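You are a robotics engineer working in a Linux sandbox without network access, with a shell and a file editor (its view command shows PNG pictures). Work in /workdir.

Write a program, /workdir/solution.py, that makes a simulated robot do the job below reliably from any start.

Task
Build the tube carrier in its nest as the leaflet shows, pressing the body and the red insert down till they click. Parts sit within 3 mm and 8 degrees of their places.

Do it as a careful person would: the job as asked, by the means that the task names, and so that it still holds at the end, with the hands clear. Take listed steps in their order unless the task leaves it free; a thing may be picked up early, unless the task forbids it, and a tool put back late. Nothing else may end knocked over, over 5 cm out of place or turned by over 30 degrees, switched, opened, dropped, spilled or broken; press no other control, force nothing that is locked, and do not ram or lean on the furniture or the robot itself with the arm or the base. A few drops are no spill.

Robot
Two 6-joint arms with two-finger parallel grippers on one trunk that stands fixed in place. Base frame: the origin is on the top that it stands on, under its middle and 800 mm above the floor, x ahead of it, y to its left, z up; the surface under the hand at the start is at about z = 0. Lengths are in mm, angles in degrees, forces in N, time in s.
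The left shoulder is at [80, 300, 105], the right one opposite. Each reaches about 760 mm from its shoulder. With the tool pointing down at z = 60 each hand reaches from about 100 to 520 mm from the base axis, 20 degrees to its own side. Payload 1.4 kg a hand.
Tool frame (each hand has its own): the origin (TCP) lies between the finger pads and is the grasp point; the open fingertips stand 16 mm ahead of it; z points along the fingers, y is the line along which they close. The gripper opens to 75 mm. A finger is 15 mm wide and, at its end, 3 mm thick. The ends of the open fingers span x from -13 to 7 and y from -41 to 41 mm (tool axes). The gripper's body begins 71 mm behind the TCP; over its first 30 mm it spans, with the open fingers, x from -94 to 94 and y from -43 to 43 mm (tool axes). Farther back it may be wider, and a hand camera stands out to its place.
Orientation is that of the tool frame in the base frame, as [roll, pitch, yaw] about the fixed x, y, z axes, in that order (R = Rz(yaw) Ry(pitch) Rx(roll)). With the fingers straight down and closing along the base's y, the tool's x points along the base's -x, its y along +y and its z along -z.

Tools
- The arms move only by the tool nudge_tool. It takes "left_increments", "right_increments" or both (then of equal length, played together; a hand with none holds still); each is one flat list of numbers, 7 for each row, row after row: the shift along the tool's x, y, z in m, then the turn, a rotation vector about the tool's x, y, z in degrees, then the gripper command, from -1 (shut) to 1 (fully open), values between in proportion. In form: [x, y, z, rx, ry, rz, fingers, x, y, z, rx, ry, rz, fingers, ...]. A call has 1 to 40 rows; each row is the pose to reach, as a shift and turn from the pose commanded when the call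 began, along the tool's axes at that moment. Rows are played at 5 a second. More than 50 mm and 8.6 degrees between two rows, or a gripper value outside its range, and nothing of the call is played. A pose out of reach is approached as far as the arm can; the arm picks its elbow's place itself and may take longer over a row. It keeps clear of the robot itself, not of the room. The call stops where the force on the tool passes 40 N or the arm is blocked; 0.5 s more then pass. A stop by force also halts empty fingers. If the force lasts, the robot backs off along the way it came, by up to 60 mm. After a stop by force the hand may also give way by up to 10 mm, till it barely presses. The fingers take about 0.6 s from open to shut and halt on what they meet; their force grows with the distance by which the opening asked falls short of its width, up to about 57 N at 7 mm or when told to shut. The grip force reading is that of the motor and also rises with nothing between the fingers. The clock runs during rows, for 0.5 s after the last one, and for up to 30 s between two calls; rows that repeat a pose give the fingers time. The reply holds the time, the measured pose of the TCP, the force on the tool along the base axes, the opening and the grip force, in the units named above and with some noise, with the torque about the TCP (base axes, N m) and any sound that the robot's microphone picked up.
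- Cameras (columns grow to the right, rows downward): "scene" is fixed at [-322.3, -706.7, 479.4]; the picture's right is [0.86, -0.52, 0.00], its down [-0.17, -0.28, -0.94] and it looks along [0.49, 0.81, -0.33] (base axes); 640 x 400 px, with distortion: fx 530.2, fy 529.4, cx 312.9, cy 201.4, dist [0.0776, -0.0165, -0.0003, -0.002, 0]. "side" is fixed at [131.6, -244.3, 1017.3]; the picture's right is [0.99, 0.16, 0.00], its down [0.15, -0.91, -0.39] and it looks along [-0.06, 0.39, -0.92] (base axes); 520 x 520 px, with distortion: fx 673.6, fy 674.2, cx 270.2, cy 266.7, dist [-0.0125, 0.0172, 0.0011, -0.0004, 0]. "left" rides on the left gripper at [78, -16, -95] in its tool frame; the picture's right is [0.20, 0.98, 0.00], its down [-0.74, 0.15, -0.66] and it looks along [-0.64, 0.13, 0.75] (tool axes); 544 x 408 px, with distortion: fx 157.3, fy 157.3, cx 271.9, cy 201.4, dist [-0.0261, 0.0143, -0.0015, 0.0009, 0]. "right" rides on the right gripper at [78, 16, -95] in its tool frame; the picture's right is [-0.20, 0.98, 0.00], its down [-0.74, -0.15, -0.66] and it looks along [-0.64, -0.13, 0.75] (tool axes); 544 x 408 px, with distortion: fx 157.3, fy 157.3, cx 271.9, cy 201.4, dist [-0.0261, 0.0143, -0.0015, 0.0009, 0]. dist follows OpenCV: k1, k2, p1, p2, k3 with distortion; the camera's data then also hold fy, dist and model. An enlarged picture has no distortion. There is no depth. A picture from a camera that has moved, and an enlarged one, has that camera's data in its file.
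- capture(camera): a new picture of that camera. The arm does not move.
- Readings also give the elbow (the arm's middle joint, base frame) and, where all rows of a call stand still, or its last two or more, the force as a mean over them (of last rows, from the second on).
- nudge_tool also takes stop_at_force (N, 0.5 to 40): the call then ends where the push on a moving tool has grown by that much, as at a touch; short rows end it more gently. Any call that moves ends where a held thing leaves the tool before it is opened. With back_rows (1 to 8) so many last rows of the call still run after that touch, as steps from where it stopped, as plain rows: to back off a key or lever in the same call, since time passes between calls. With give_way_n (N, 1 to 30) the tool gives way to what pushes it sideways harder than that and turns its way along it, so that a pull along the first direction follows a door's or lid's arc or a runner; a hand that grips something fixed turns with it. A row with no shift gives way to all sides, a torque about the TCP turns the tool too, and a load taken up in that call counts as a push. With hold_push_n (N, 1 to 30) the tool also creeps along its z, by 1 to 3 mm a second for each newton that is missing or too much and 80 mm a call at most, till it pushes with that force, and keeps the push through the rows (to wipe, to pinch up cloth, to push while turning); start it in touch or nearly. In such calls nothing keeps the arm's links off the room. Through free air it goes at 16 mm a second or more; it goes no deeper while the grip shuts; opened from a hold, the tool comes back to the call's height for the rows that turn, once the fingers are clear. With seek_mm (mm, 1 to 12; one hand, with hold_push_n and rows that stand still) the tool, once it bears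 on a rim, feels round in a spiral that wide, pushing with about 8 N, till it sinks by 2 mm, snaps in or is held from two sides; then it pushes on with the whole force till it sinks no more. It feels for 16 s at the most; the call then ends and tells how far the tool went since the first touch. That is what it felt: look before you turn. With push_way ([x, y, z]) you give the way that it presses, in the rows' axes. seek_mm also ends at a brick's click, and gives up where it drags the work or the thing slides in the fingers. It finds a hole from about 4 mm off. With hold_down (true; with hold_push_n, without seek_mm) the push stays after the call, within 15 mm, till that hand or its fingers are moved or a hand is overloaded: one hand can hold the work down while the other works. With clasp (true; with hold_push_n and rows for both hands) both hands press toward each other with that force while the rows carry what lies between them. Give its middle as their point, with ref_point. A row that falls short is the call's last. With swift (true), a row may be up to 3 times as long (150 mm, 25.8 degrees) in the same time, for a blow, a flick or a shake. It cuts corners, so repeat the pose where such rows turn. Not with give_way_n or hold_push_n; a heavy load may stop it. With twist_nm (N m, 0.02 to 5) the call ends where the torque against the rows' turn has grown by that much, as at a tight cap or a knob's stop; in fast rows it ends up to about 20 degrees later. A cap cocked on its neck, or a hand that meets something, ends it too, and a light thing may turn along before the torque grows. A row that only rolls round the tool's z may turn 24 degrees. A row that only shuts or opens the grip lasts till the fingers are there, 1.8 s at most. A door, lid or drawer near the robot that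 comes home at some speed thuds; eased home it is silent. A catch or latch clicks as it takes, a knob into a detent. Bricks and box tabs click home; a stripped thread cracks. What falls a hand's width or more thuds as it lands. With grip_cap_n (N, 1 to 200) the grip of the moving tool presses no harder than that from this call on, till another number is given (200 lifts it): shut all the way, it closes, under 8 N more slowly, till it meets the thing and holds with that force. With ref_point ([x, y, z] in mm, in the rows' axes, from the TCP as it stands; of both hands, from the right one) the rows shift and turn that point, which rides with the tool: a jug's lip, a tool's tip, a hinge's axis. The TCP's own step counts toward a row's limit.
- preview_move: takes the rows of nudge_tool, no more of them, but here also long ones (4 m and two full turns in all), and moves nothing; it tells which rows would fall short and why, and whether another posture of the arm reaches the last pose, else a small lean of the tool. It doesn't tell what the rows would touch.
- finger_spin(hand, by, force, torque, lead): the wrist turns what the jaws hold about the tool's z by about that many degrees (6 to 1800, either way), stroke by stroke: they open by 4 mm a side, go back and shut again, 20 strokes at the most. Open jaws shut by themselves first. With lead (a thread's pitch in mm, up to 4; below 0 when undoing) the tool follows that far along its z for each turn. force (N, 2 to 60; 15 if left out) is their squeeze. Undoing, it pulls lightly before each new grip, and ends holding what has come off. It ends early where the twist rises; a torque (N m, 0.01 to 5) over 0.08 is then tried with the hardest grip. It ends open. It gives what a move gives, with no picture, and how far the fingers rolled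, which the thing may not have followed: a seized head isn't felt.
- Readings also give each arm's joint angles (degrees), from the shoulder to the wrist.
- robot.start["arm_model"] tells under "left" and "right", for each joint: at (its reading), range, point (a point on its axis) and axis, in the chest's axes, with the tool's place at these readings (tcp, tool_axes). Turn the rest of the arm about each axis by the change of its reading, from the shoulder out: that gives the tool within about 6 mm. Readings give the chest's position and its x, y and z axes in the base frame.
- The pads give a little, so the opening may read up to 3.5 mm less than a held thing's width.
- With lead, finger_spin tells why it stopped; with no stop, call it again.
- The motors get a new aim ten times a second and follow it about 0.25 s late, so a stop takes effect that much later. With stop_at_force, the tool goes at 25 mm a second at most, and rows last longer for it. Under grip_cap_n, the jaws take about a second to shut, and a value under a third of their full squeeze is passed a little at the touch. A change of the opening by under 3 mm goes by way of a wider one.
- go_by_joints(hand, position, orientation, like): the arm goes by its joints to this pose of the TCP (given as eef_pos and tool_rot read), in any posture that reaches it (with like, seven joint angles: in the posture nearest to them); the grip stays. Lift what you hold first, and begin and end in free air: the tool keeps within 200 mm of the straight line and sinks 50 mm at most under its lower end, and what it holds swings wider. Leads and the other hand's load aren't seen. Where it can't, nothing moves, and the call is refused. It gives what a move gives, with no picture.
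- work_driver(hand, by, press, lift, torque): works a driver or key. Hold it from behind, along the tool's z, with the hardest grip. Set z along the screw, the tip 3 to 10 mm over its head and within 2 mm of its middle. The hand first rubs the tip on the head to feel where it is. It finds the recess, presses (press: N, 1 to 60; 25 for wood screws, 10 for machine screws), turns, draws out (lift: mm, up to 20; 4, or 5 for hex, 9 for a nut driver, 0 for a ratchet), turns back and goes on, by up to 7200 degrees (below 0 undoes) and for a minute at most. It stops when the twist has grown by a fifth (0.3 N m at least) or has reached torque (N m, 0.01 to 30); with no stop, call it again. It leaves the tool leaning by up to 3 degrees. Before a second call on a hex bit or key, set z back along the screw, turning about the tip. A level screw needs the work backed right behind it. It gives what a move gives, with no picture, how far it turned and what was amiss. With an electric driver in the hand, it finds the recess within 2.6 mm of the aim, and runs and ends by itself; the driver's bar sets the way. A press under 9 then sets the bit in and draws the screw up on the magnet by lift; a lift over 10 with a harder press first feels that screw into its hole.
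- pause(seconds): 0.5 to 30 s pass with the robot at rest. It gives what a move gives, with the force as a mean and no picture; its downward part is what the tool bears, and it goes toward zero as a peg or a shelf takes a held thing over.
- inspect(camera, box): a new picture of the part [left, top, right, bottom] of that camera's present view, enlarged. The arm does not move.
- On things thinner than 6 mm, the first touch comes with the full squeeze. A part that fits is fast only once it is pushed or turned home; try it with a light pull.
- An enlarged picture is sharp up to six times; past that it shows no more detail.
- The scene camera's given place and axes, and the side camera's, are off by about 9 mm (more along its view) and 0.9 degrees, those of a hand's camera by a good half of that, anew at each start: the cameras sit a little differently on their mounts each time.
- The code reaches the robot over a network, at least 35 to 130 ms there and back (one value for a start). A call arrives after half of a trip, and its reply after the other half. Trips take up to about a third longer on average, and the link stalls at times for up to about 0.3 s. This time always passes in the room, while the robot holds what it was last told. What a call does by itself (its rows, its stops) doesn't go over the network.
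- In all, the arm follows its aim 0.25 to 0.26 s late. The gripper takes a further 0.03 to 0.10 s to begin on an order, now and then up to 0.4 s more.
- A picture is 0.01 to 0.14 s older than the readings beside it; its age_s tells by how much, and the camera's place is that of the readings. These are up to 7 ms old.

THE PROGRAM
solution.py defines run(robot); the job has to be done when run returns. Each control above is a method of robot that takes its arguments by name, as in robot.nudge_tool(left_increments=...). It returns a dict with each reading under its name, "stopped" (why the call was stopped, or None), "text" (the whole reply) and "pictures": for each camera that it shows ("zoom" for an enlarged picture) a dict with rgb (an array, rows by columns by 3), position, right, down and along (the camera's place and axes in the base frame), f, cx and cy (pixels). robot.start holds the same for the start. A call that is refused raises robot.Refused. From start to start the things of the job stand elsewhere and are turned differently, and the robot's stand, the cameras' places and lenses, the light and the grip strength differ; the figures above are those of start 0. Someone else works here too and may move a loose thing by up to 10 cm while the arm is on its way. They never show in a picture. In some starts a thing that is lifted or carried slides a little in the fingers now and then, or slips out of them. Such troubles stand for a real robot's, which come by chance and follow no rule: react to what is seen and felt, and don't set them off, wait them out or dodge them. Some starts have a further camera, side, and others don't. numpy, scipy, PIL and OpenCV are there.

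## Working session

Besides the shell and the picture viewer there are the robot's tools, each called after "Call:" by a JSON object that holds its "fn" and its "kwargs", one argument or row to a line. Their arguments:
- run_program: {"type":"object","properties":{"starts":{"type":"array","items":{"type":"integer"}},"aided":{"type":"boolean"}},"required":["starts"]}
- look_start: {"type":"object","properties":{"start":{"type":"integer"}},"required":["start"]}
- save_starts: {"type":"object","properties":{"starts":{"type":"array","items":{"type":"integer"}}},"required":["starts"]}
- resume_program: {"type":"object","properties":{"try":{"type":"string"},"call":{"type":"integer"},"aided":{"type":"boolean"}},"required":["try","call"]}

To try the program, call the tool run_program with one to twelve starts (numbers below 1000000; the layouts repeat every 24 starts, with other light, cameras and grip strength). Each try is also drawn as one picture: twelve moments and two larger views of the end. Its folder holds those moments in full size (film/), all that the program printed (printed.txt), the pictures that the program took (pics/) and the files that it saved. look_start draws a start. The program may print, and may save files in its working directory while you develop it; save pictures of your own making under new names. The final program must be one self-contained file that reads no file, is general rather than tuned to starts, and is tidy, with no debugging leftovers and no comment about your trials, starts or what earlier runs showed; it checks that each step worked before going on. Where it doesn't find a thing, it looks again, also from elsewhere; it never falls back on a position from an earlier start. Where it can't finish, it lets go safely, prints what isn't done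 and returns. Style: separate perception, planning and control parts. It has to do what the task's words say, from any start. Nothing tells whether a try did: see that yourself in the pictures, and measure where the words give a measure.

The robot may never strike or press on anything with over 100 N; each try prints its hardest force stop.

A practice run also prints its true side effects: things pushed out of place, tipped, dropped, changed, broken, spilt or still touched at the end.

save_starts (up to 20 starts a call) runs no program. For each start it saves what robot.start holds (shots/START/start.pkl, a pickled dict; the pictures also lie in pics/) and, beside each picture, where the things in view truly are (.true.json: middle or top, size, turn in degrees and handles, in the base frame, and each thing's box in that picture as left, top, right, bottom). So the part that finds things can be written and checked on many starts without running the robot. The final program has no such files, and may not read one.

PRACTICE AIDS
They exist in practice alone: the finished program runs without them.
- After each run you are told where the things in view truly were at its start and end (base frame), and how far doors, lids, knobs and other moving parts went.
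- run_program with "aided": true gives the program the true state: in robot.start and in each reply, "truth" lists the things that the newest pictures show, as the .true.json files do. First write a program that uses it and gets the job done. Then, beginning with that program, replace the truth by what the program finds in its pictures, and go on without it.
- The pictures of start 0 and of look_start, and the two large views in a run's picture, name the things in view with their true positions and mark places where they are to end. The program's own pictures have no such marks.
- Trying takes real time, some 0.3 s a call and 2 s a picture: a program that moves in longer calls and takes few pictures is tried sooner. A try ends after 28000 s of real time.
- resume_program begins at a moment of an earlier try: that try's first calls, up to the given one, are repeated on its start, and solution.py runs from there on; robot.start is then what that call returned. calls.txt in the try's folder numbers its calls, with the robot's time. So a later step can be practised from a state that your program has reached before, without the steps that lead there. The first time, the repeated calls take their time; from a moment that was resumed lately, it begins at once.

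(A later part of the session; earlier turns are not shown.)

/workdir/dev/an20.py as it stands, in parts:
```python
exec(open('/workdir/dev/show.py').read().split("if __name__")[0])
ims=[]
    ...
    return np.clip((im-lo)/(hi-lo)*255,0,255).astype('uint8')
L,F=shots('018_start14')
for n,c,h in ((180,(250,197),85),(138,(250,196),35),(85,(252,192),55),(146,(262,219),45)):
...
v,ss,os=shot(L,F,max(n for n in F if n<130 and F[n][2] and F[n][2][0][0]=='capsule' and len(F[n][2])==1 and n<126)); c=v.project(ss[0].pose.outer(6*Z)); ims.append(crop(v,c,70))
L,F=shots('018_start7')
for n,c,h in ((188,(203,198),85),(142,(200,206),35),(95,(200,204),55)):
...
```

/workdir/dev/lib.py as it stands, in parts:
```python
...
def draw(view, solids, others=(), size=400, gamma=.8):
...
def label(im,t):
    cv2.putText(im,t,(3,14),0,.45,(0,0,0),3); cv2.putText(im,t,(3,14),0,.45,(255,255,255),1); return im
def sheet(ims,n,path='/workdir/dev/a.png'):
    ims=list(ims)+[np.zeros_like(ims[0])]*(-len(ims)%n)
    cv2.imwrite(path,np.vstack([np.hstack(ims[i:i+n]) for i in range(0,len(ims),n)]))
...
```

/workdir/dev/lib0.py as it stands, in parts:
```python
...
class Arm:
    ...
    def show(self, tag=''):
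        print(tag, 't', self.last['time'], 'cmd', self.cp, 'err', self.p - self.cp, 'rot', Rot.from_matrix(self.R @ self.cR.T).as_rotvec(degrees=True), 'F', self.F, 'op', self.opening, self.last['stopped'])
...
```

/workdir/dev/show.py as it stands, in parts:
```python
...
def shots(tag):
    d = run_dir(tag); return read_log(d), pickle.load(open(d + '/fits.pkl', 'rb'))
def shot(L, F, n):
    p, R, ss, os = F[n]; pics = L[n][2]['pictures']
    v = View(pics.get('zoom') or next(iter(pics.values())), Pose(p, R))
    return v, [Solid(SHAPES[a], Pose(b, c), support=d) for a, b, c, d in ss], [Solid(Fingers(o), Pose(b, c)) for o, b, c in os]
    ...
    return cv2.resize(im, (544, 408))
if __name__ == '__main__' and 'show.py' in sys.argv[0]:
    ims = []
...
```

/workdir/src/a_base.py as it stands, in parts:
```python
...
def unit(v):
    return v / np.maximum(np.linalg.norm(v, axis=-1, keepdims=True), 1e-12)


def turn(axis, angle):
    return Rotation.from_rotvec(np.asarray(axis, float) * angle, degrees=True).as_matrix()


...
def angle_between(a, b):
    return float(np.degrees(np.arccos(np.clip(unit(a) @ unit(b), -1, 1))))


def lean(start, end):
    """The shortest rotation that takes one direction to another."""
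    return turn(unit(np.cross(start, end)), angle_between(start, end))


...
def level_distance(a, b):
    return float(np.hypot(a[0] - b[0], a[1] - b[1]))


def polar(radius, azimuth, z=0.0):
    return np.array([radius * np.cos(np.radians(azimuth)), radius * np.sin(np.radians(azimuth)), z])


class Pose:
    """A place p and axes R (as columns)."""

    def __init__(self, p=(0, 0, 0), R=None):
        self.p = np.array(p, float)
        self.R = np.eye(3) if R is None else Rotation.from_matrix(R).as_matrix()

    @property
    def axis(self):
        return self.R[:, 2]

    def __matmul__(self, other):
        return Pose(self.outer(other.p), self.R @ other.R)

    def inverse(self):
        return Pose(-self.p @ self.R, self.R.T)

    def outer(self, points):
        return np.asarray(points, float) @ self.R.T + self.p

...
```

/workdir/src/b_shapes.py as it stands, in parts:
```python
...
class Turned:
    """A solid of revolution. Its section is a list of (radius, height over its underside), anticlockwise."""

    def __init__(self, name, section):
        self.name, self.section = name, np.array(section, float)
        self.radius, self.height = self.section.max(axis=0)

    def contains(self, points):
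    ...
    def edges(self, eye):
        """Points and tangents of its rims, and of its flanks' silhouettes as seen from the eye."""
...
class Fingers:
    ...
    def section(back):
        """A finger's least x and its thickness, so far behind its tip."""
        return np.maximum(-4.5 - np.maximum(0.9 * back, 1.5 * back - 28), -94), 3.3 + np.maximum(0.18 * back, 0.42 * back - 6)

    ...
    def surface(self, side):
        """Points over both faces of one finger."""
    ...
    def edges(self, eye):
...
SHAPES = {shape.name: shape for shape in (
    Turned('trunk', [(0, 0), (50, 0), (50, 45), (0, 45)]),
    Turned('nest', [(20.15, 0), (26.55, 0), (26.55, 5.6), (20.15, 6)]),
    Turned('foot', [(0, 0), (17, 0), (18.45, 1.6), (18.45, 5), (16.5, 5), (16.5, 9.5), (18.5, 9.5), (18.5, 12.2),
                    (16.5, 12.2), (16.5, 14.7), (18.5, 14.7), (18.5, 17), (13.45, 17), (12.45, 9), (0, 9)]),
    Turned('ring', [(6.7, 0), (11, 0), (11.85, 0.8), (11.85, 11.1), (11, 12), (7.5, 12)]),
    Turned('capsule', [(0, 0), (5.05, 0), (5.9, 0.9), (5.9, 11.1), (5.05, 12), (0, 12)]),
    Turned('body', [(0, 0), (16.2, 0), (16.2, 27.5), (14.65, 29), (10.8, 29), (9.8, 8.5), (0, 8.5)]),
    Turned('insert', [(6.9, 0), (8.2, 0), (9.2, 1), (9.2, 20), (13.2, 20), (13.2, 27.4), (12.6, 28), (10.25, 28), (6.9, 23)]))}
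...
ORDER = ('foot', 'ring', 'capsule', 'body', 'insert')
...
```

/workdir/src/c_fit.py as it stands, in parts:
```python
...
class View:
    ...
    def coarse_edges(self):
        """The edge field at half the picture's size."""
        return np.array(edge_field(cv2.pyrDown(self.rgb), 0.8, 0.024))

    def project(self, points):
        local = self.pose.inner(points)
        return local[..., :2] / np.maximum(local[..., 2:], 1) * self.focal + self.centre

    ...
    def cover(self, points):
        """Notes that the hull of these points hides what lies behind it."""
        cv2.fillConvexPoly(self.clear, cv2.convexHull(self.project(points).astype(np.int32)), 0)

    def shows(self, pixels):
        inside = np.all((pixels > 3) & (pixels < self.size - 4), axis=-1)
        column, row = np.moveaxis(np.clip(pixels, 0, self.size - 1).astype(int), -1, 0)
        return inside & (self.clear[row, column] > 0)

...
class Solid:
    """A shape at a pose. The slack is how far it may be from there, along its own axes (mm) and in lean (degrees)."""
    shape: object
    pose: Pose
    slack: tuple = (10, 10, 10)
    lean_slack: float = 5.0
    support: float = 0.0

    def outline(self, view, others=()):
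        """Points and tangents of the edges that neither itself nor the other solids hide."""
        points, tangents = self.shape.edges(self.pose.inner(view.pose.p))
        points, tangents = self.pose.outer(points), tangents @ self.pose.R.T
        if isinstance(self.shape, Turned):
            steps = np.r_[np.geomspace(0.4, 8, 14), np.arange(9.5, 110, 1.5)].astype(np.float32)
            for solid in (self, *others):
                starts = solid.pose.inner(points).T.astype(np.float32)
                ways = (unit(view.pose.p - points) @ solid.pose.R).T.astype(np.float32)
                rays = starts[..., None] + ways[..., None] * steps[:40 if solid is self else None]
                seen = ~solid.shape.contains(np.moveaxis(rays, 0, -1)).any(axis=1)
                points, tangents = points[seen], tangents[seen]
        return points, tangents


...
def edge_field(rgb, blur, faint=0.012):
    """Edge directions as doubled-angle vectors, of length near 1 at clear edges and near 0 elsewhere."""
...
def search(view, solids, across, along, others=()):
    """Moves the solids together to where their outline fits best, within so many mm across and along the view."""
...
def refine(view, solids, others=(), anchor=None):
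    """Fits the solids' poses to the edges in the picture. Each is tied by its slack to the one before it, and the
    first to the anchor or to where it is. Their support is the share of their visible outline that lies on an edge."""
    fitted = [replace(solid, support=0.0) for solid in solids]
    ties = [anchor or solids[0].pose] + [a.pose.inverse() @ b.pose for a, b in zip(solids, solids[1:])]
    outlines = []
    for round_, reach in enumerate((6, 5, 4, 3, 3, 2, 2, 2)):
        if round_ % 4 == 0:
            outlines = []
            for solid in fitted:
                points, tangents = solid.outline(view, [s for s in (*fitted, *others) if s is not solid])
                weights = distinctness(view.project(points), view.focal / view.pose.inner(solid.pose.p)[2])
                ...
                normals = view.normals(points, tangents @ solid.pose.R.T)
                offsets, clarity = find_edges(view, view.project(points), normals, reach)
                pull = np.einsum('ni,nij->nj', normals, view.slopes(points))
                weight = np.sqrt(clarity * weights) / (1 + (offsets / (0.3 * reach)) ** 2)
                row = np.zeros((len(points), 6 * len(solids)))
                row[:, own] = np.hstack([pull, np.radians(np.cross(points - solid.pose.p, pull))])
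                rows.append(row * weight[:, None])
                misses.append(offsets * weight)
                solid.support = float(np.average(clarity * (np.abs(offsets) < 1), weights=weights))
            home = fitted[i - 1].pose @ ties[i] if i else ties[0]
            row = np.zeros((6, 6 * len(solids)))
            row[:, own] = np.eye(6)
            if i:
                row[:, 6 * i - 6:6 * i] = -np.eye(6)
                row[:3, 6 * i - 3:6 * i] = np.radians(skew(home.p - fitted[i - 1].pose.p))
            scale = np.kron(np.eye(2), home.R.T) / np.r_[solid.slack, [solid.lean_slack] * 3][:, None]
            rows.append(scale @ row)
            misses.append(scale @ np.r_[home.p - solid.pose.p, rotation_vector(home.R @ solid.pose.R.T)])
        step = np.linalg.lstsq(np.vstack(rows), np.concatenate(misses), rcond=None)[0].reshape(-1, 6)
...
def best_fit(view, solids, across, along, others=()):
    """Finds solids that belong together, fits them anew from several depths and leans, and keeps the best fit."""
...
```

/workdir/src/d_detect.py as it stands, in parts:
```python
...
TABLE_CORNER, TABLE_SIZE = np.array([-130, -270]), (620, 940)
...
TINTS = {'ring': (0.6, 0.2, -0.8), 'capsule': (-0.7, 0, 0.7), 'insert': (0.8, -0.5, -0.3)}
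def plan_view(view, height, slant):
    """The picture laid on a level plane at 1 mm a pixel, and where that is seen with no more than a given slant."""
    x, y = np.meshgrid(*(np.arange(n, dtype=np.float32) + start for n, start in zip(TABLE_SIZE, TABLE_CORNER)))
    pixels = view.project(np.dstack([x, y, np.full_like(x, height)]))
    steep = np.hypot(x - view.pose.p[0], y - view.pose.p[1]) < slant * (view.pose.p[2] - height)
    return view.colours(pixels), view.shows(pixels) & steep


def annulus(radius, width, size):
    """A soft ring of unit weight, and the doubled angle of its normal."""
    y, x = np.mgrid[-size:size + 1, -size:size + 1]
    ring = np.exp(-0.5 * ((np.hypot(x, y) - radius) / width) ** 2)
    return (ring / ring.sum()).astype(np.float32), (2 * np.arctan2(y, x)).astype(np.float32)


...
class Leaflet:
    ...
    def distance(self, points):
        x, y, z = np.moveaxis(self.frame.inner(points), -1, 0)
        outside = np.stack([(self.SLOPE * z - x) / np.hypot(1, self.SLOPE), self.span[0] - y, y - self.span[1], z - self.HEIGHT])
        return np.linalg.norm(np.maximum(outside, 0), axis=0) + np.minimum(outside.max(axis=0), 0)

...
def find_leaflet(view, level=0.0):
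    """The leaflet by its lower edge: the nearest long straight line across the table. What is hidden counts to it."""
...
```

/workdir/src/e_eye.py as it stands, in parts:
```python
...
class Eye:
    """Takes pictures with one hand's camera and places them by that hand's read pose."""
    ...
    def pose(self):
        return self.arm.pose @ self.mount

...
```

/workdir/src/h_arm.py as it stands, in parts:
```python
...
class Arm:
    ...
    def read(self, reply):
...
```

View /workdir/dev/a.png

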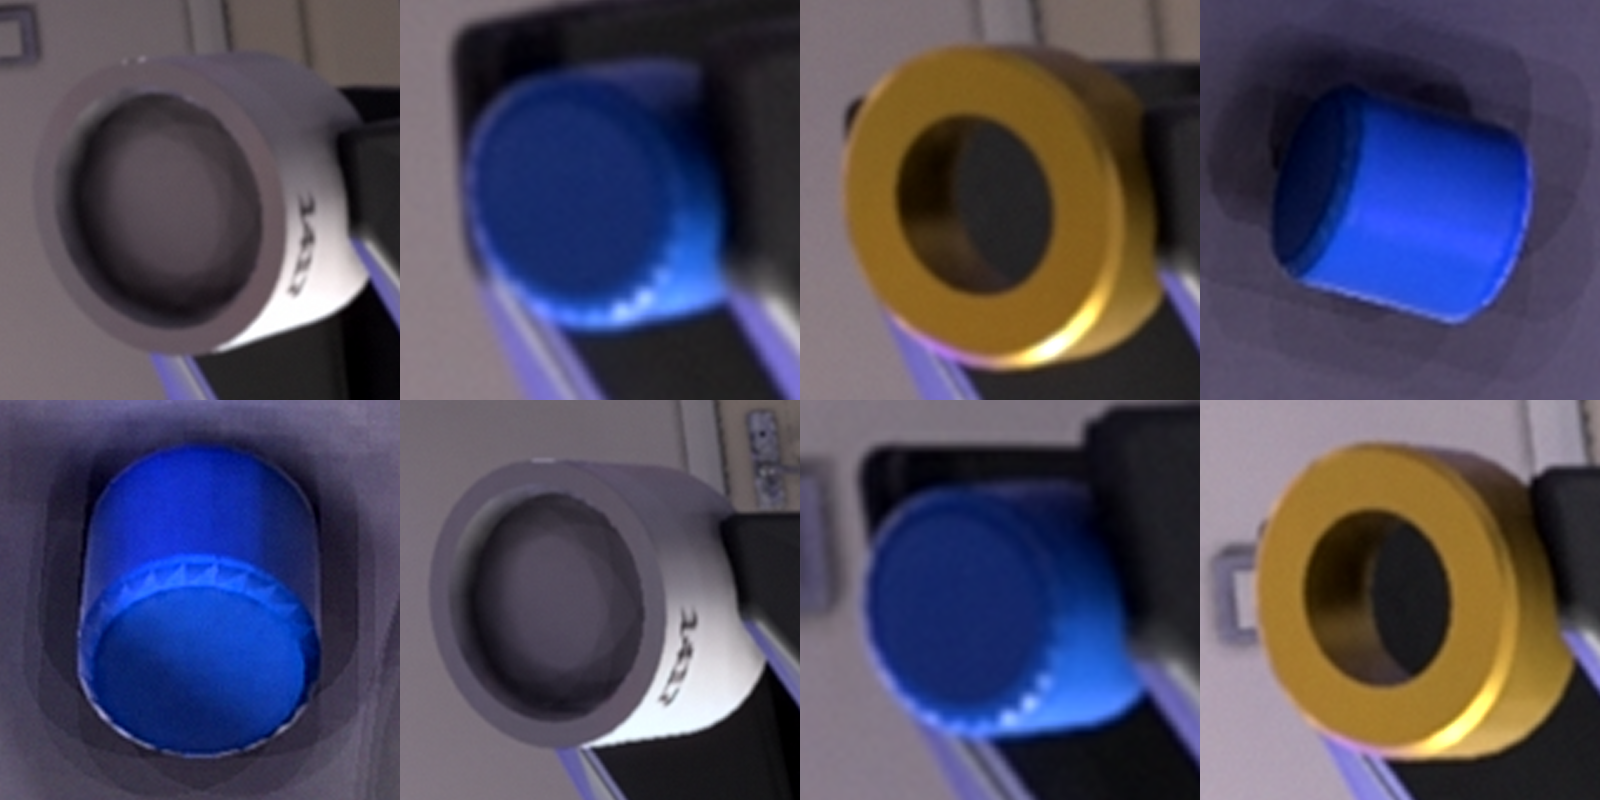

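```bash
cd /workdir
python - <<'E'
s=open('src/b_shapes.py').read()
s=s.replace("Turned('body', [(0, 0), (16.2, 0), (16.2, 27.5), (14.65, 29), (10.8, 29), (9.8, 8.5), (0, 8.5)]),",
"Turned('body', [(13, 0), (16.2, 0), (16.2, 27.5), (14.65, 29), (10.8, 29), (9.8, 8.5), (0, 8.5), (0, 4.5), (12.4, 4.5)]),")
s=s.replace("Turned('ring', [(6.7, 0)","Turned('ring', [(6.55, 0)")
open('src/b_shapes.py','w').write(s)
s=open('src/c_fit.py').read()
s=s.replace("    support: float = 0.0\n","    support: float = 0.0\n    evidence: float = 0.0\n")
s=s.replace("""                solid.support = float(np.average(clarity * (np.abs(offsets) < 1), weights=weights))
""","""                solid.support = float(np.average(clarity * (np.abs(offsets) < 1), weights=weights))
                solid.evidence = (solid.support - 0.45) * weights.sum()
""")
s=s.replace("replace(solid, support=0.0)","replace(solid, support=0.0, evidence=0.0)")
open('src/c_fit.py','w').write(s)
E
cat > dev/an21.py <<'E'
exec(open('/workdir/dev/show.py').read().split("if __name__")[0])
def blobs_of(view, name):
    shape = SHAPES[name]
    rgb, seen = plan_view(view, 0.6 * shape.radius, slant=1.6)
    cos2, sin2 = edge_field(rgb, 0.8, 0.02)
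    size = int(2 * shape.radius) + 8
    middle = np.hypot(shape.radius, 0.35 * shape.height)
    ring, angle = annulus(middle, 0.15 * middle, size)
    ring = ring * max(1, 0.15 * middle / 0.9)
    score = cv2.filter2D(cos2 * seen, -1, ring * np.cos(angle)) + cv2.filter2D(sin2 * seen, -1, ring * np.sin(angle))
    if name in TINTS:
        tint = (np.log(rgb + 20) @ TINTS[name]).astype(np.float32)
        contrast = annulus(0.5 * shape.radius, 0.25 * shape.radius, size)[0] - annulus(middle + 7, 1.5, size)[0]
        score = 0.4 * np.minimum(score, 1) + np.clip(1.5 * cv2.filter2D(tint, -1, contrast), -0.5, 0.8)
    rows, columns = np.nonzero(seen & (score > 0.3) & (score == maximum_filter(score, 31)))
    return sorted([(float(score[r, c]), TABLE_CORNER + (c, r)) for r, c in zip(rows, columns)], key=lambda x: -x[0])
if __name__ == '__main__':
  for tag in ('018_start14', '018_start7'):
    L, F = shots(tag); T = {}; leaflet = None
    for n, (k, kw, r) in enumerate(L):
        for t in r.get('truth') or []: T[t['name'].split()[-1]] = t
        if k != 'capture' or n not in F: continue
        v, ss, os = shot(L, F, n)
        for b in (os[0].shape.surface(-1), os[0].shape.surface(1), Eye.PALM): v.cover(os[0].pose.outer(b))
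        leaflet = leaflet or find_leaflet(v)
        for name in ORDER:
            t = T.get(name)
            if not t or not t['tilt'] or not v.shows(v.project(np.array(t['centre']))): continue
            B = [b for b in blobs_of(v, name) if leaflet.distance(np.r_[b[1], 0]) > -20]
            d = [level_distance(b[1], t['centre']) for b in B]; i = int(np.argmin(d)) if B else -1
            print(tag[4:], n, name, t['tilt'], 'slant %.1f' % (level_distance(v.pose.p, t['centre']) / v.pose.p[2]), 'rank %d of %d' % (i, len(B)), B and 'd %.0f score %.2f' % (d[i], B[i][0]), 'others', np.array([b[0] for j, b in enumerate(B) if j != i][:5]))
E
python dev/an21.py
```

```text
start14 47 foot 20 slant 0.5 rank 0 of 48 d 12 score 2.15 others [1.95 1.93 1.64 1.4  1.34]
start14 51 foot 20 slant 0.3 rank 0 of 57 d 4 score 2.16 others [1.68 1.43 1.33 1.21 1.1 ]
start14 55 foot 20 slant 0.5 rank 1 of 39 d 14 score 1.52 others [1.67 1.48 1.36 0.88 0.87]
start14 59 foot 20 slant 0.4 rank 0 of 47 d 15 score 2.25 others [1.75 1.41 1.3  1.28 1.  ]
start14 91 foot 20 slant 0.8 rank 2 of 40 d 9 score 1.70 others [2.03 1.86 1.69 1.01 0.84]
start14 91 ring 90 slant 0.8 rank 1 of 11 d 4 score 0.99 others [1.   0.8  0.41 0.4  0.36]
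start14 95 ring 90 slant 0.6 rank 14 of 31 d 1 score 1.20 others [1.2 1.2 1.2 1.2 1.2]
start14 99 ring 90 slant 0.7 rank 1 of 3 d 7 score 0.93 others [1.12 0.36]
start14 144 foot 20 slant 0.5 rank 2 of 40 d 8 score 1.82 others [2.01 1.95 1.71 1.32 0.92]
start14 144 ring 90 slant 0.9 rank 35 of 42 d 8 score 0.96 others [1.2 1.2 1.2 1.2 1.2]
start14 144 capsule 90 slant 0.7 rank 0 of 9 d 7 score 1.13 others [0.41 0.38 0.37 0.35 0.34]
start14 148 foot 20 slant 0.1 rank 2 of 51 d 4 score 1.24 others [1.98 1.26 0.97 0.92 0.92]
start14 148 ring 90 slant 1.0 rank 9 of 160 d 4 score 1.20 others [1.2 1.2 1.2 1.2 1.2]
start14 148 capsule 90 slant 0.7 rank 0 of 7 d 4 score 1.05 others [0.57 0.52 0.51 0.5  0.34]
start14 152 foot 20 slant 0.8 rank 1 of 41 d 14 score 1.32 others [1.86 1.31 1.2  1.02 0.89]
start14 152 ring 90 slant 0.5 rank 0 of 5 d 15 score 1.14 others [0.82 0.63 0.4  0.38]
start14 152 capsule 90 slant 0.4 rank 0 of 5 d 8 score 1.17 others [0.76 0.74 0.48 0.34]
start14 156 ring 90 slant 1.0 rank 1 of 5 d 4 score 0.98 others [1.08 0.85 0.38 0.3 ]
start14 156 capsule 90 slant 0.8 rank 0 of 7 d 4 score 1.13 others [0.48 0.35 0.34 0.33 0.33]
start14 186 foot 20 slant 0.6 rank 1 of 30 d 6 score 1.73 others [1.87 1.28 1.07 1.02 0.99]
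start14 186 ring 90 slant 0.8 rank 1 of 10 d 8 score 1.01 others [1.01 0.43 0.43 0.34 0.34]
start14 186 capsule 90 slant 0.7 rank 0 of 7 d 6 score 1.14 others [0.56 0.38 0.34 0.33 0.32]
start14 186 body 90 slant 0.9 rank 3 of 29 d 18 score 1.08 others [1.79 1.75 1.42 1.07 0.99]
start14 190 ring 90 slant 0.8 rank 48 of 55 d 4 score 1.02 others [1.2 1.2 1.2 1.2 1.2]
start14 190 capsule 90 slant 0.5 rank 0 of 6 d 2 score 1.16 others [0.55 0.5  0.35 0.35 0.34]
start14 190 body 90 slant 0.6 rank 2 of 37 d 8 score 1.18 others [1.54 1.38 1.06 0.96 0.87]
start14 194 ring 90 slant 0.6 rank 1 of 4 d 12 score 0.97 others [0.99 0.39 0.36]
start14 194 capsule 90 slant 0.6 rank 0 of 6 d 9 score 1.13 others [0.32 0.32 0.31 0.31 0.31]
start14 194 body 90 slant 0.8 rank 1 of 29 d 43 score 1.08 others [1.75 1.03 1.01 0.81 0.76]
start14 198 foot 20 slant 0.7 rank 2 of 25 d 10 score 1.57 others [2.31 1.96 1.16 0.81 0.74]
start14 198 capsule 90 slant 0.9 rank 0 of 5 d 9 score 1.12 others [0.37 0.32 0.31 0.31]
start14 198 body 90 slant 1.0 rank 3 of 26 d 25 score 1.23 others [2.34 1.91 1.61 0.8  0.71]
start14 229 capsule 90 slant 0.8 rank 0 of 2 d 5 score 1.14 others [0.49]
start14 229 body 90 slant 1.0 rank 1 of 37 d 8 score 1.12 others [1.48 0.97 0.88 0.87 0.85]
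start14 229 insert 180 slant 0.1 rank 0 of 8 d 6 score 0.81 others [0.4  0.4  0.36 0.35 0.34]
start14 233 ring 90 slant 0.4 rank 0 of 7 d 2 score 1.19 others [1.14 0.44 0.44 0.32 0.31]
start14 233 capsule 90 slant 0.3 rank 0 of 8 d 6 score 1.18 others [0.51 0.35 0.34 0.33 0.31]
start14 233 insert 180 slant 0.4 rank 24 of 99 d 0 score 1.20 others [1.2 1.2 1.2 1.2 1.2]
start14 237 ring 90 slant 0.8 rank 1 of 8 d 3 score 0.77 others [0.81 0.53 0.45 0.36 0.34]
start14 237 capsule 90 slant 0.9 rank 0 of 3 d 6 score 1.08 others [0.36 0.35]
start14 237 body 90 slant 1.2 rank 1 of 37 d 10 score 1.27 others [1.32 0.95 0.87 0.83 0.82]
start14 237 insert 180 slant 0.3 rank 0 of 6 d 6 score 1.17 others [0.58 0.42 0.41 0.33 0.3 ]
start7 50 foot 180 slant 0.4 rank 1 of 49 d 8 score 2.10 others [2.55 2.06 1.74 1.34 1.05]
start7 54 foot 180 slant 0.5 rank 2 of 54 d 4 score 2.12 others [2.39 2.28 1.71 0.88 0.81]
start7 58 foot 180 slant 0.4 rank 2 of 54 d 7 score 1.79 others [2.5  2.05 1.02 0.95 0.91]
start7 67 foot 180 slant 0.7 rank 38 of 39 d 35 score 0.33 others [2.63 1.1  0.94 0.73 0.66]
start7 101 foot 180 slant 0.6 rank 2 of 46 d 15 score 1.65 others [2.48 1.71 1.53 1.08 0.83]
start7 101 ring 90 slant 0.4 rank 0 of 8 d 1 score 1.16 others [0.94 0.62 0.43 0.41 0.41]
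start7 105 ring 90 slant 0.4 rank 0 of 8 d 17 score 1.16 others [0.44 0.38 0.37 0.33 0.32]
start7 109 ring 90 slant 0.4 rank 1 of 6 d 6 score 0.83 others [0.87 0.5  0.41 0.38 0.32]
start7 148 foot 180 slant 0.4 rank 2 of 32 d 8 score 1.79 others [2.35 2.17 1.24 1.   0.93]
start7 148 ring 90 slant 0.6 rank 2 of 16 d 10 score 1.20 others [1.2 1.2 1.2 1.2 1.2]
start7 148 capsule 90 slant 1.0 rank 0 of 7 d 11 score 1.07 others [0.62 0.53 0.38 0.36 0.33]
start7 152 foot 180 slant 0.2 rank 2 of 43 d 11 score 1.75 others [2.18 2.03 1.11 1.08 0.95]
start7 152 ring 90 slant 0.8 rank 74 of 94 d 13 score 1.20 others [1.2 1.2 1.2 1.2 1.2]
start7 152 capsule 90 slant 1.0 rank 0 of 7 d 11 score 1.03 others [0.72 0.47 0.46 0.45 0.43]
start7 156 foot 180 slant 0.6 rank 2 of 43 d 6 score 1.63 others [2.44 1.85 1.17 0.95 0.93]
start7 156 ring 90 slant 0.2 rank 1 of 8 d 16 score 0.60 others [0.68 0.41 0.37 0.36 0.34]
start7 156 capsule 90 slant 0.6 rank 0 of 7 d 17 score 1.15 others [0.73 0.5  0.44 0.43 0.39]
start7 160 foot 180 slant 0.3 rank 2 of 37 d 9 score 1.91 others [2.48 2.26 1.17 0.92 0.91]
start7 160 ring 90 slant 0.6 rank 0 of 10 d 14 score 1.20 others [1.17 0.44 0.36 0.34 0.33]
start7 160 capsule 90 slant 1.0 rank 0 of 4 d 15 score 1.09 others [0.62 0.61 0.42]
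start7 194 foot 180 slant 0.5 rank 2 of 40 d 11 score 1.79 others [2.48 2.06 1.38 1.02 0.99]
start7 194 ring 90 slant 0.5 rank 47 of 76 d 3 score 1.20 others [1.2 1.2 1.2 1.2 1.2]
start7 194 capsule 90 slant 0.9 rank 0 of 8 d 7 score 1.09 others [0.76 0.46 0.44 0.42 0.37]
start7 194 insert 78 slant 0.3 rank 1 of 9 d 8 score 1.20 others [1.2  0.9  0.41 0.4  0.4 ]
start7 198 foot 180 slant 0.0 rank 3 of 42 d 16 score 1.14 others [2.1  1.53 1.15 0.96 0.88]
start7 198 ring 90 slant 0.6 rank 9 of 14 d 4 score 1.15 others [1.2 1.2 1.2 1.2 1.2]
start7 198 insert 78 slant 0.6 rank 47 of 61 d 0 score 1.20 others [1.2 1.2 1.2 1.2 1.2]
start7 202 foot 180 slant 0.8 rank 2 of 51 d 8 score 1.34 others [2.49 2.22 0.96 0.89 0.84]
start7 202 ring 90 slant 0.2 rank 0 of 10 d 9 score 0.79 others [0.78 0.45 0.42 0.41 0.38]
start7 202 capsule 90 slant 0.7 rank 0 of 7 d 9 score 1.15 others [0.57 0.5  0.41 0.38 0.37]
start7 202 insert 78 slant 0.2 rank 0 of 7 d 13 score 1.20 others [0.44 0.41 0.4  0.39 0.37]
start7 206 foot 180 slant 0.6 rank 1 of 37 d 12 score 1.75 others [2.54 1.4  1.27 1.2  1.01]
start7 206 ring 90 slant 0.6 rank 13 of 61 d 0 score 1.20 others [1.2 1.2 1.2 1.2 1.2]
start7 206 capsule 90 slant 1.0 rank 0 of 7 d 10 score 1.06 others [0.74 0.48 0.37 0.36 0.33]
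start7 206 insert 78 slant 0.4 rank 0 of 7 d 1 score 1.19 others [0.9  0.41 0.41 0.4  0.32]
start7 208 foot 180 slant 0.6 rank 1 of 36 d 12 score 1.76 others [2.54 1.37 1.27 1.19 1.02]
start7 208 ring 90 slant 0.6 rank 13 of 59 d 0 score 1.20 others [1.2 1.2 1.2 1.2 1.2]
start7 208 capsule 90 slant 1.0 rank 0 of 6 d 10 score 1.06 others [0.74 0.49 0.38 0.35 0.32]
start7 208 insert 78 slant 0.4 rank 0 of 8 d 1 score 1.19 others [0.9  0.41 0.4  0.4  0.32]
start7 212 foot 180 slant 0.7 rank 2 of 30 d 17 score 1.67 others [2.57 1.83 1.32 1.25 0.94]
start7 212 ring 90 slant 0.5 rank 16 of 55 d 2 score 1.20 others [1.2 1.2 1.2 1.2 1.2]
start7 212 insert 78 slant 0.4 rank 0 of 8 d 2 score 1.16 others [0.89 0.42 0.42 0.41 0.4 ]
start7 216 foot 180 slant 0.5 rank 1 of 47 d 7 score 1.96 others [2.2  1.53 1.35 1.04 1.01]
start7 216 ring 90 slant 0.6 rank 24 of 42 d 7 score 1.20 others [1.2 1.2 1.2 1.2 1.2]
start7 216 insert 78 slant 0.5 rank 33 of 48 d 9 score 1.20 others [1.2 1.2 1.2 1.2 1.2]
start7 221 foot 180 slant 0.7 rank 0 of 46 d 11 score 2.12 others [1.97 1.89 1.4  1.24 1.13]
start7 221 ring 90 slant 0.9 rank 19 of 33 d 23 score 1.20 others [1.2 1.2 1.2 1.2 1.2]
start7 221 capsule 90 slant 1.3 rank 0 of 10 d 33 score 1.06 others [0.9  0.58 0.46 0.43 0.37]
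start7 221 insert 78 slant 0.8 rank 39 of 49 d 19 score 0.92 others [1.2 1.2 1.2 1.2 1.2]
start7 224 foot 180 slant 0.3 rank 2 of 53 d 17 score 1.79 others [2.22 1.96 1.01 0.93 0.91]
start7 224 capsule 90 slant 1.1 rank 0 of 4 d 30 score 1.07 others [0.36 0.33 0.32]
start7 226 ring 90 slant 0.8 rank 5 of 12 d 26 score 1.20 others [1.2 1.2 1.2 1.2 1.2]
start7 229 foot 180 slant 0.2 rank 1 of 51 d 18 score 2.10 others [2.43 1.32 1.22 1.02 0.96]
start7 231 foot 180 slant 0.4 rank 1 of 41 d 13 score 1.92 others [2.47 1.49 1.11 0.96 0.96]
start7 231 ring 90 slant 0.6 rank 23 of 67 d 0 score 1.20 others [1.2 1.2 1.2 1.2 1.2]
start7 231 capsule 90 slant 0.9 rank 0 of 4 d 10 score 1.05 others [0.85 0.56 0.41]
start7 231 insert 78 slant 0.4 rank 31 of 40 d 2 score 1.20 others [1.2 1.2 1.2 1.2 1.2]
start7 236 foot 180 slant 0.6 rank 1 of 45 d 4 score 2.27 others [2.54 1.46 1.2  1.07 1.07]
start7 236 ring 90 slant 0.9 rank 32 of 50 d 13 score 1.20 others [1.2 1.2 1.2 1.2 1.2]
start7 236 insert 78 slant 0.8 rank 19 of 46 d 15 score 1.20 others [1.2 1.2 1.2 1.2 1.2]
start7 239 foot 180 slant 0.6 rank 1 of 56 d 23 score 2.00 others [2.49 1.75 1.34 1.29 0.88]
start7 239 capsule 90 slant 1.5 rank 0 of 3 d 35 score 0.99 others [0.33 0.3 ]
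start7 241 foot 180 slant 0.6 rank 2 of 33 d 14 score 1.53 others [2.54 2.08 0.97 0.82 0.79]
start7 241 ring 90 slant 0.1 rank 0 of 9 d 8 score 0.71 others [0.7  0.5  0.43 0.42 0.41]
start7 241 capsule 90 slant 0.6 rank 0 of 8 d 7 score 1.16 others [0.49 0.47 0.44 0.38 0.37]
start7 241 insert 78 slant 0.1 rank 0 of 8 d 13 score 1.07 others [0.41 0.39 0.38 0.37 0.36]
start7 245 foot 180 slant 1.1 rank 36 of 44 d 21 score 0.36 others [2.06 1.75 1.7  1.44 1.33]
start7 245 ring 90 slant 0.8 rank 5 of 21 d 12 score 1.20 others [1.2 1.2 1.2 1.2 1.2]
start7 245 capsule 90 slant 1.2 rank 3 of 6 d 36 score 0.40 others [0.68 0.53 0.47 0.31 0.31]
start7 245 insert 78 slant 0.6 rank 3 of 24 d 9 score 1.20 others [1.2 1.2 1.2 1.2 1.2]
```

```bash
cd /workdir && cp -r src dev/src_v2 && python - <<'E'
s=open('src/b_shapes.py').read()
s=s.replace('''    def __init__(self, name, section):
        self.name, self.section = name, np.array(section, float)
        self.radius, self.height = self.section.max(axis=0)
''','''    def __init__(self, name, section, reversible=False):
        self.name, self.section, self.reversible = name, np.array(section, float), reversible
        self.radius, self.height = self.section.max(axis=0)

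    def end_radius(self, top):
        r, z = self.section.T
        return r[np.abs(z - top * self.height) < 5].max()

    def restings(self):
        """The directions that its axis may have after a fall: on either end, aslant, or on its side."""
        slope = (self.end_radius(True) - self.end_radius(False)) / self.height
        standing = [Z] + [polar(0.4, azimuth, 1) for azimuth in range(0, 360, 60)]
        lying = [polar(1, azimuth, slope) for azimuth in range(0, 180 if self.reversible else 360, 15)]
        return unit(np.array(standing + lying + ([] if self.reversible else [-axis for axis in standing])))
''')
s=s.replace("(5.05, 12), (0, 12)]),","(5.05, 12), (0, 12)], reversible=True),")
open('src/b_shapes.py','w').write(s)
s=open('src/a_base.py').read()
s=s.replace('''    return turn(unit(np.cross(start, end)), angle_between(start, end))''','''    return turn(unit(np.cross(start, end + 1e-9 * X)), angle_between(start, end))''')
open('src/a_base.py','w').write(s)
s=open('src/c_fit.py').read()
s=s.replace("return np.array(edge_field(cv2.pyrDown(self.rgb), 0.8, 0.024))","return np.array(edge_field(cv2.pyrDown(self.rgb), 0.8, 0.024)) * self.clear[::2, ::2]")
s=s.replace('''    def shows(self, pixels):''','''    def discount(self, points):
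        """Notes that the edges at these points are spoken for."""
        for column, row in self.project(points).round():
            cv2.circle(self.clear, (int(column), int(row)), 3, 0, -1)
        vars(self).pop('coarse_edges', None)

    def shows(self, pixels):''')
s=s.replace('''    def outline(self, view, others=()):''','''    @property
    def middle(self):
        return self.pose.outer(self.shape.height / 2 * Z)

    def outline(self, view, others=()):''')
s=s.rstrip('\n')+'''


def best_resting(view, shape, middle, doubt, others):
    """Tries a part in all the ways in which it may rest near a point, and keeps the one that explains most edges."""
    fits = []
    for axis in shape.restings():
        guess = Solid(shape, Pose(middle - shape.height / 2 * axis, lean(Z, axis)), (8, 8, 8), 8)
        fits += refine(view, search(view, search(view, [guess], doubt, 12, others), 3, 16, others), others)
    likeliest = sorted(fits, key=lambda solid: -solid.evidence)[:4]
    return max((best_fit(view, [solid], 3, 8, others)[0] for solid in likeliest), key=lambda solid: solid.evidence)


'''
open('src/c_fit.py','w').write(s)
E
cat > dev/an22.py <<'E'
import os; os.environ['OMP_NUM_THREADS']='1'
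exec(open('/workdir/dev/show.py').read().split("if __name__")[0])
ims=[]; rng=np.random.default_rng(0)
tag=sys.argv[1]
L, F = shots(tag); T = {}
for n, (k, kw, r) in enumerate(L):
    for t in r.get('truth') or []: T[t['name'].split()[-1]] = t
    if k != 'inspect' or n not in F or L[n-1][0]!='inspect' or L[n-2][0]!='capture' or len(F[n][2])!=1 or F[n][2][0][3]!=0: continue
    v, ss, os_ = shot(L, F, n); t=T[ss[0].shape.name]
    t0=time.process_time()
    s=best_resting(v, ss[0].shape, np.r_[t['centre'][:2], 0.7*ss[0].shape.radius], 20, os_)
    print(n, s.shape.name, 'true tilt', t['tilt'], t['yaw'], '| fit tilt %.0f az %.0f sup %.2f ev %.0f'%(angle_between(s.pose.axis,Z), np.degrees(np.arctan2(s.pose.axis[1],s.pose.axis[0])), s.support, s.evidence), s.middle-t['centre'], '%.1fs'%(time.process_time()-t0))
    ims.append(label(draw(v,[s],os_,260),'%d %s %.2f t%.0f/%d'%(n,s.shape.name,s.support,angle_between(s.pose.axis,Z),t['tilt'])))
sheet(ims,6,'/workdir/dev/%s.png'%sys.argv[2])
E
python dev/an22.py 018_start14 a > dev/o1.txt & python dev/an22.py 018_start7 b > dev/o2.txt; wait; cat dev/o1.txt dev/o2.txt; python -c "
import cv2,numpy as np
cv2.imwrite('dev/a.png',np.vstack([cv2.imread('dev/a.png'),cv2.imread('dev/b.png')]))"
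```

```text
49 foot true tilt 20 158.0 | fit tilt 20 az -150 sup 0.90 ev 84 [-0.09 -0.36  3.8 ] 5.3s
53 foot true tilt 20 158.0 | fit tilt 20 az -150 sup 0.94 ev 78 [-2.06 -1.2   3.57] 5.1s
57 foot true tilt 20 158.0 | fit tilt 165 az 1 sup 0.39 ev -7 [ -2.68 -21.57 -28.98] 5.5s
93 ring true tilt 90 -69.0 | fit tilt 90 az 18 sup 0.82 ev 17 [-2.   -1.18  1.65] 3.2s
97 ring true tilt 90 -69.0 | fit tilt 90 az 19 sup 0.82 ev 20 [-2.88 -2.29  1.24] 4.3s
101 ring true tilt 90 -69.0 | fit tilt 90 az 18 sup 0.78 ev 9 [ 1.5  -3.34  2.57] 3.5s
146 capsule true tilt 90 -49.0 | fit tilt 89 az 39 sup 0.77 ev 5 [ 1.19 -2.99  2.51] 1.7s
150 capsule true tilt 90 -49.0 | fit tilt 90 az 39 sup 0.85 ev 6 [-2.83 -4.72  5.22] 1.5s
154 capsule true tilt 90 -49.0 | fit tilt 90 az 38 sup 0.80 ev 6 [ 2.87 -6.41  3.96] 1.8s
188 body true tilt 90 -76.0 | fit tilt 90 az -169 sup 0.95 ev 60 [-2.15 -1.78  2.03] 2.9s
192 body true tilt 90 -76.0 | fit tilt 91 az 11 sup 0.65 ev 25 [-3.79 -2.82  2.8 ] 3.6s
196 body true tilt 90 -76.0 | fit tilt 92 az -165 sup 0.49 ev 2 [ 20.92 -33.46 -35.83] 2.8s
231 insert true tilt 180 4.0 | fit tilt 179 az 77 sup 0.88 ev 30 [-0.47  3.56  3.8 ] 4.1s
235 insert true tilt 180 4.0 | fit tilt 179 az 106 sup 0.91 ev 36 [-0.77  0.22  3.25] 3.3s
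239 insert true tilt 180 4.0 | fit tilt 180 az 31 sup 0.87 ev 32 [4.06 3.56 3.77] 3.7s
52 foot true tilt 180 -173.0 | fit tilt 178 az -71 sup 0.62 ev 14 [-12.04   3.6   14.46] 5.8s
56 foot true tilt 180 -173.0 | fit tilt 179 az -38 sup 0.64 ev 16 [-9.02 -6.   14.35] 5.9s
60 foot true tilt 180 -173.0 | fit tilt 166 az -126 sup 0.56 ev 7 [-6.14  4.25  4.72] 5.9s
103 ring true tilt 90 70.0 | fit tilt 90 az 166 sup 0.83 ev 17 [-2.79 -1.31  0.46] 3.9s
107 ring true tilt 90 70.0 | fit tilt 89 az -14 sup 0.74 ev 7 [ 3.8  -0.56  2.25] 4.3s
111 ring true tilt 90 70.0 | fit tilt 91 az 166 sup 0.85 ev 10 [-4.46  2.96  2.19] 3.5s
150 capsule true tilt 90 162.0 | fit tilt 90 az 92 sup 0.47 ev 0 [-9.57 11.66 -2.22] 1.4s
154 capsule true tilt 90 162.0 | fit tilt 92 az 77 sup 0.80 ev 6 [-0.94 10.03  0.21] 1.6s
158 capsule true tilt 90 162.0 | fit tilt 85 az 81 sup 0.76 ev 8 [-11.24  15.81   6.02] 1.8s
196 body true tilt 0 7.0 | fit tilt 1 az 139 sup 0.89 ev 67 [-1.21  2.76  2.18] 3.0s
200 body true tilt 0 7.0 | fit tilt 1 az 153 sup 0.89 ev 83 [5.73 2.23 2.86] 3.3s
204 body true tilt 0 7.0 | fit tilt 1 az 130 sup 0.90 ev 74 [-1.5   7.22  2.73] 2.5s
```

View /workdir/dev/a.png

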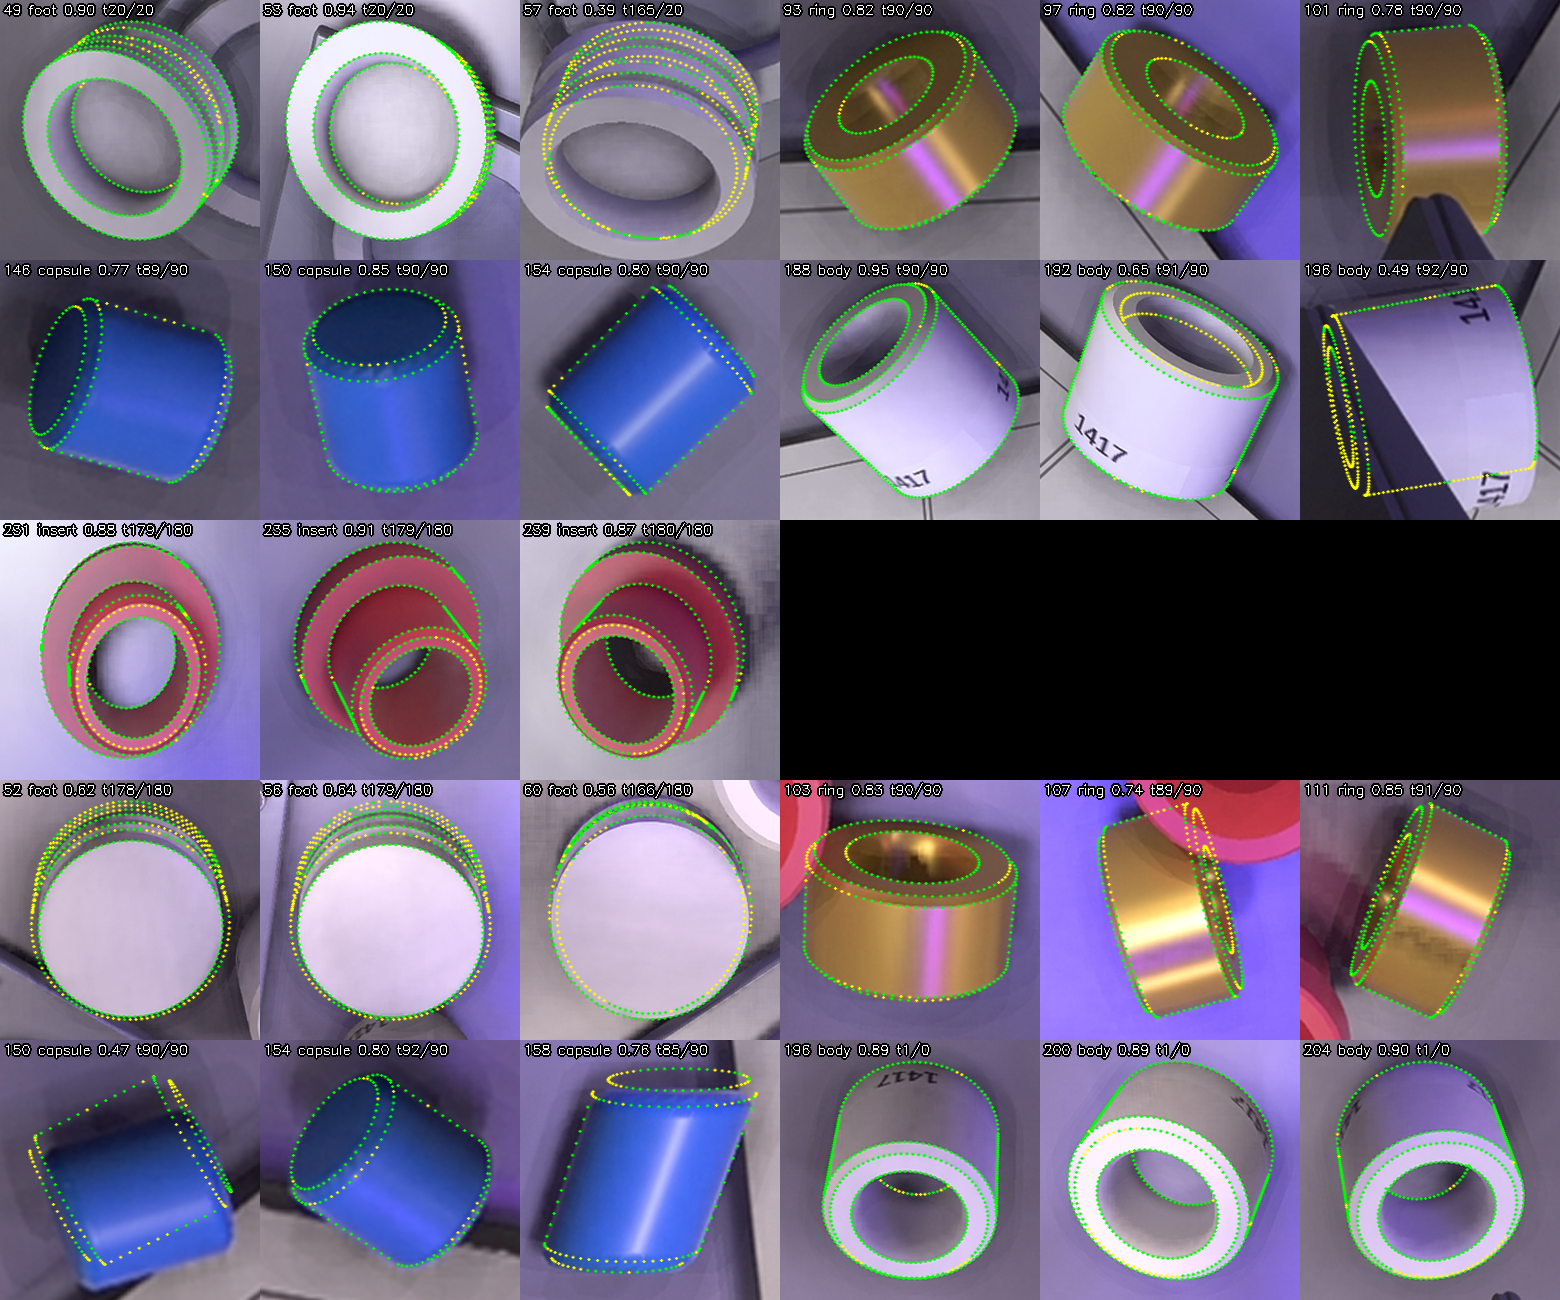

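```bash
cd /workdir && cat > dev/an23.py <<'E'
exec(open('/workdir/dev/show.py').read().split("if __name__")[0])
ims=[]
L,F=shots('018_start7'); 
for n,d in ((52,(-1,0,2.5)),(56,(0,0,2.5))):
    v,ss,os_=shot(L,F,n)
    g=Solid(SHAPES['foot'],Pose(np.array((176,113,17.))+d,lean(Z,-Z)),(8,8,.5),1)
    s=refine(v,search(v,[g],15,0,os_),os_)[0]; print(s.pose.p,s.support,s.evidence)
    a=draw(v,[s],os_,520); ims.append(a)
    uv=v.project(s.outline(v)[0]); lo=uv.min(0); hi=uv.max(0); mid=(lo+hi)/2; half=(hi-lo).max()/2*1.15+4; k=260/half
    ims.append(cv2.warpAffine(v.rgb[:,:,::-1].astype('uint8'),np.array([[k,0,260-k*mid[0]],[0,k,260-k*mid[1]]]),(520,520),flags=cv2.INTER_CUBIC))
v=shot(L,F,44)[0]; k=3.2; ims.append(cv2.warpAffine(v.rgb[:,:,::-1].astype('uint8'),np.array([[k,0,260-k*200],[0,k,260-k*204]]),(520,520),flags=cv2.INTER_CUBIC))
L,F=shots('018_start14'); v=shot(L,F,57)[0]; ims.append(cv2.resize(v.rgb[:,68:-68,::-1].astype('uint8'),(520,520)))
sheet(ims,3)
E
python dev/an23.py
```

```text
[167.7  112.34  15.6 ] 0.4320955636770961 -1.5119766644972819
[172.86 108.86  15.61] 0.44224961576112914 -0.6892568005292353
```

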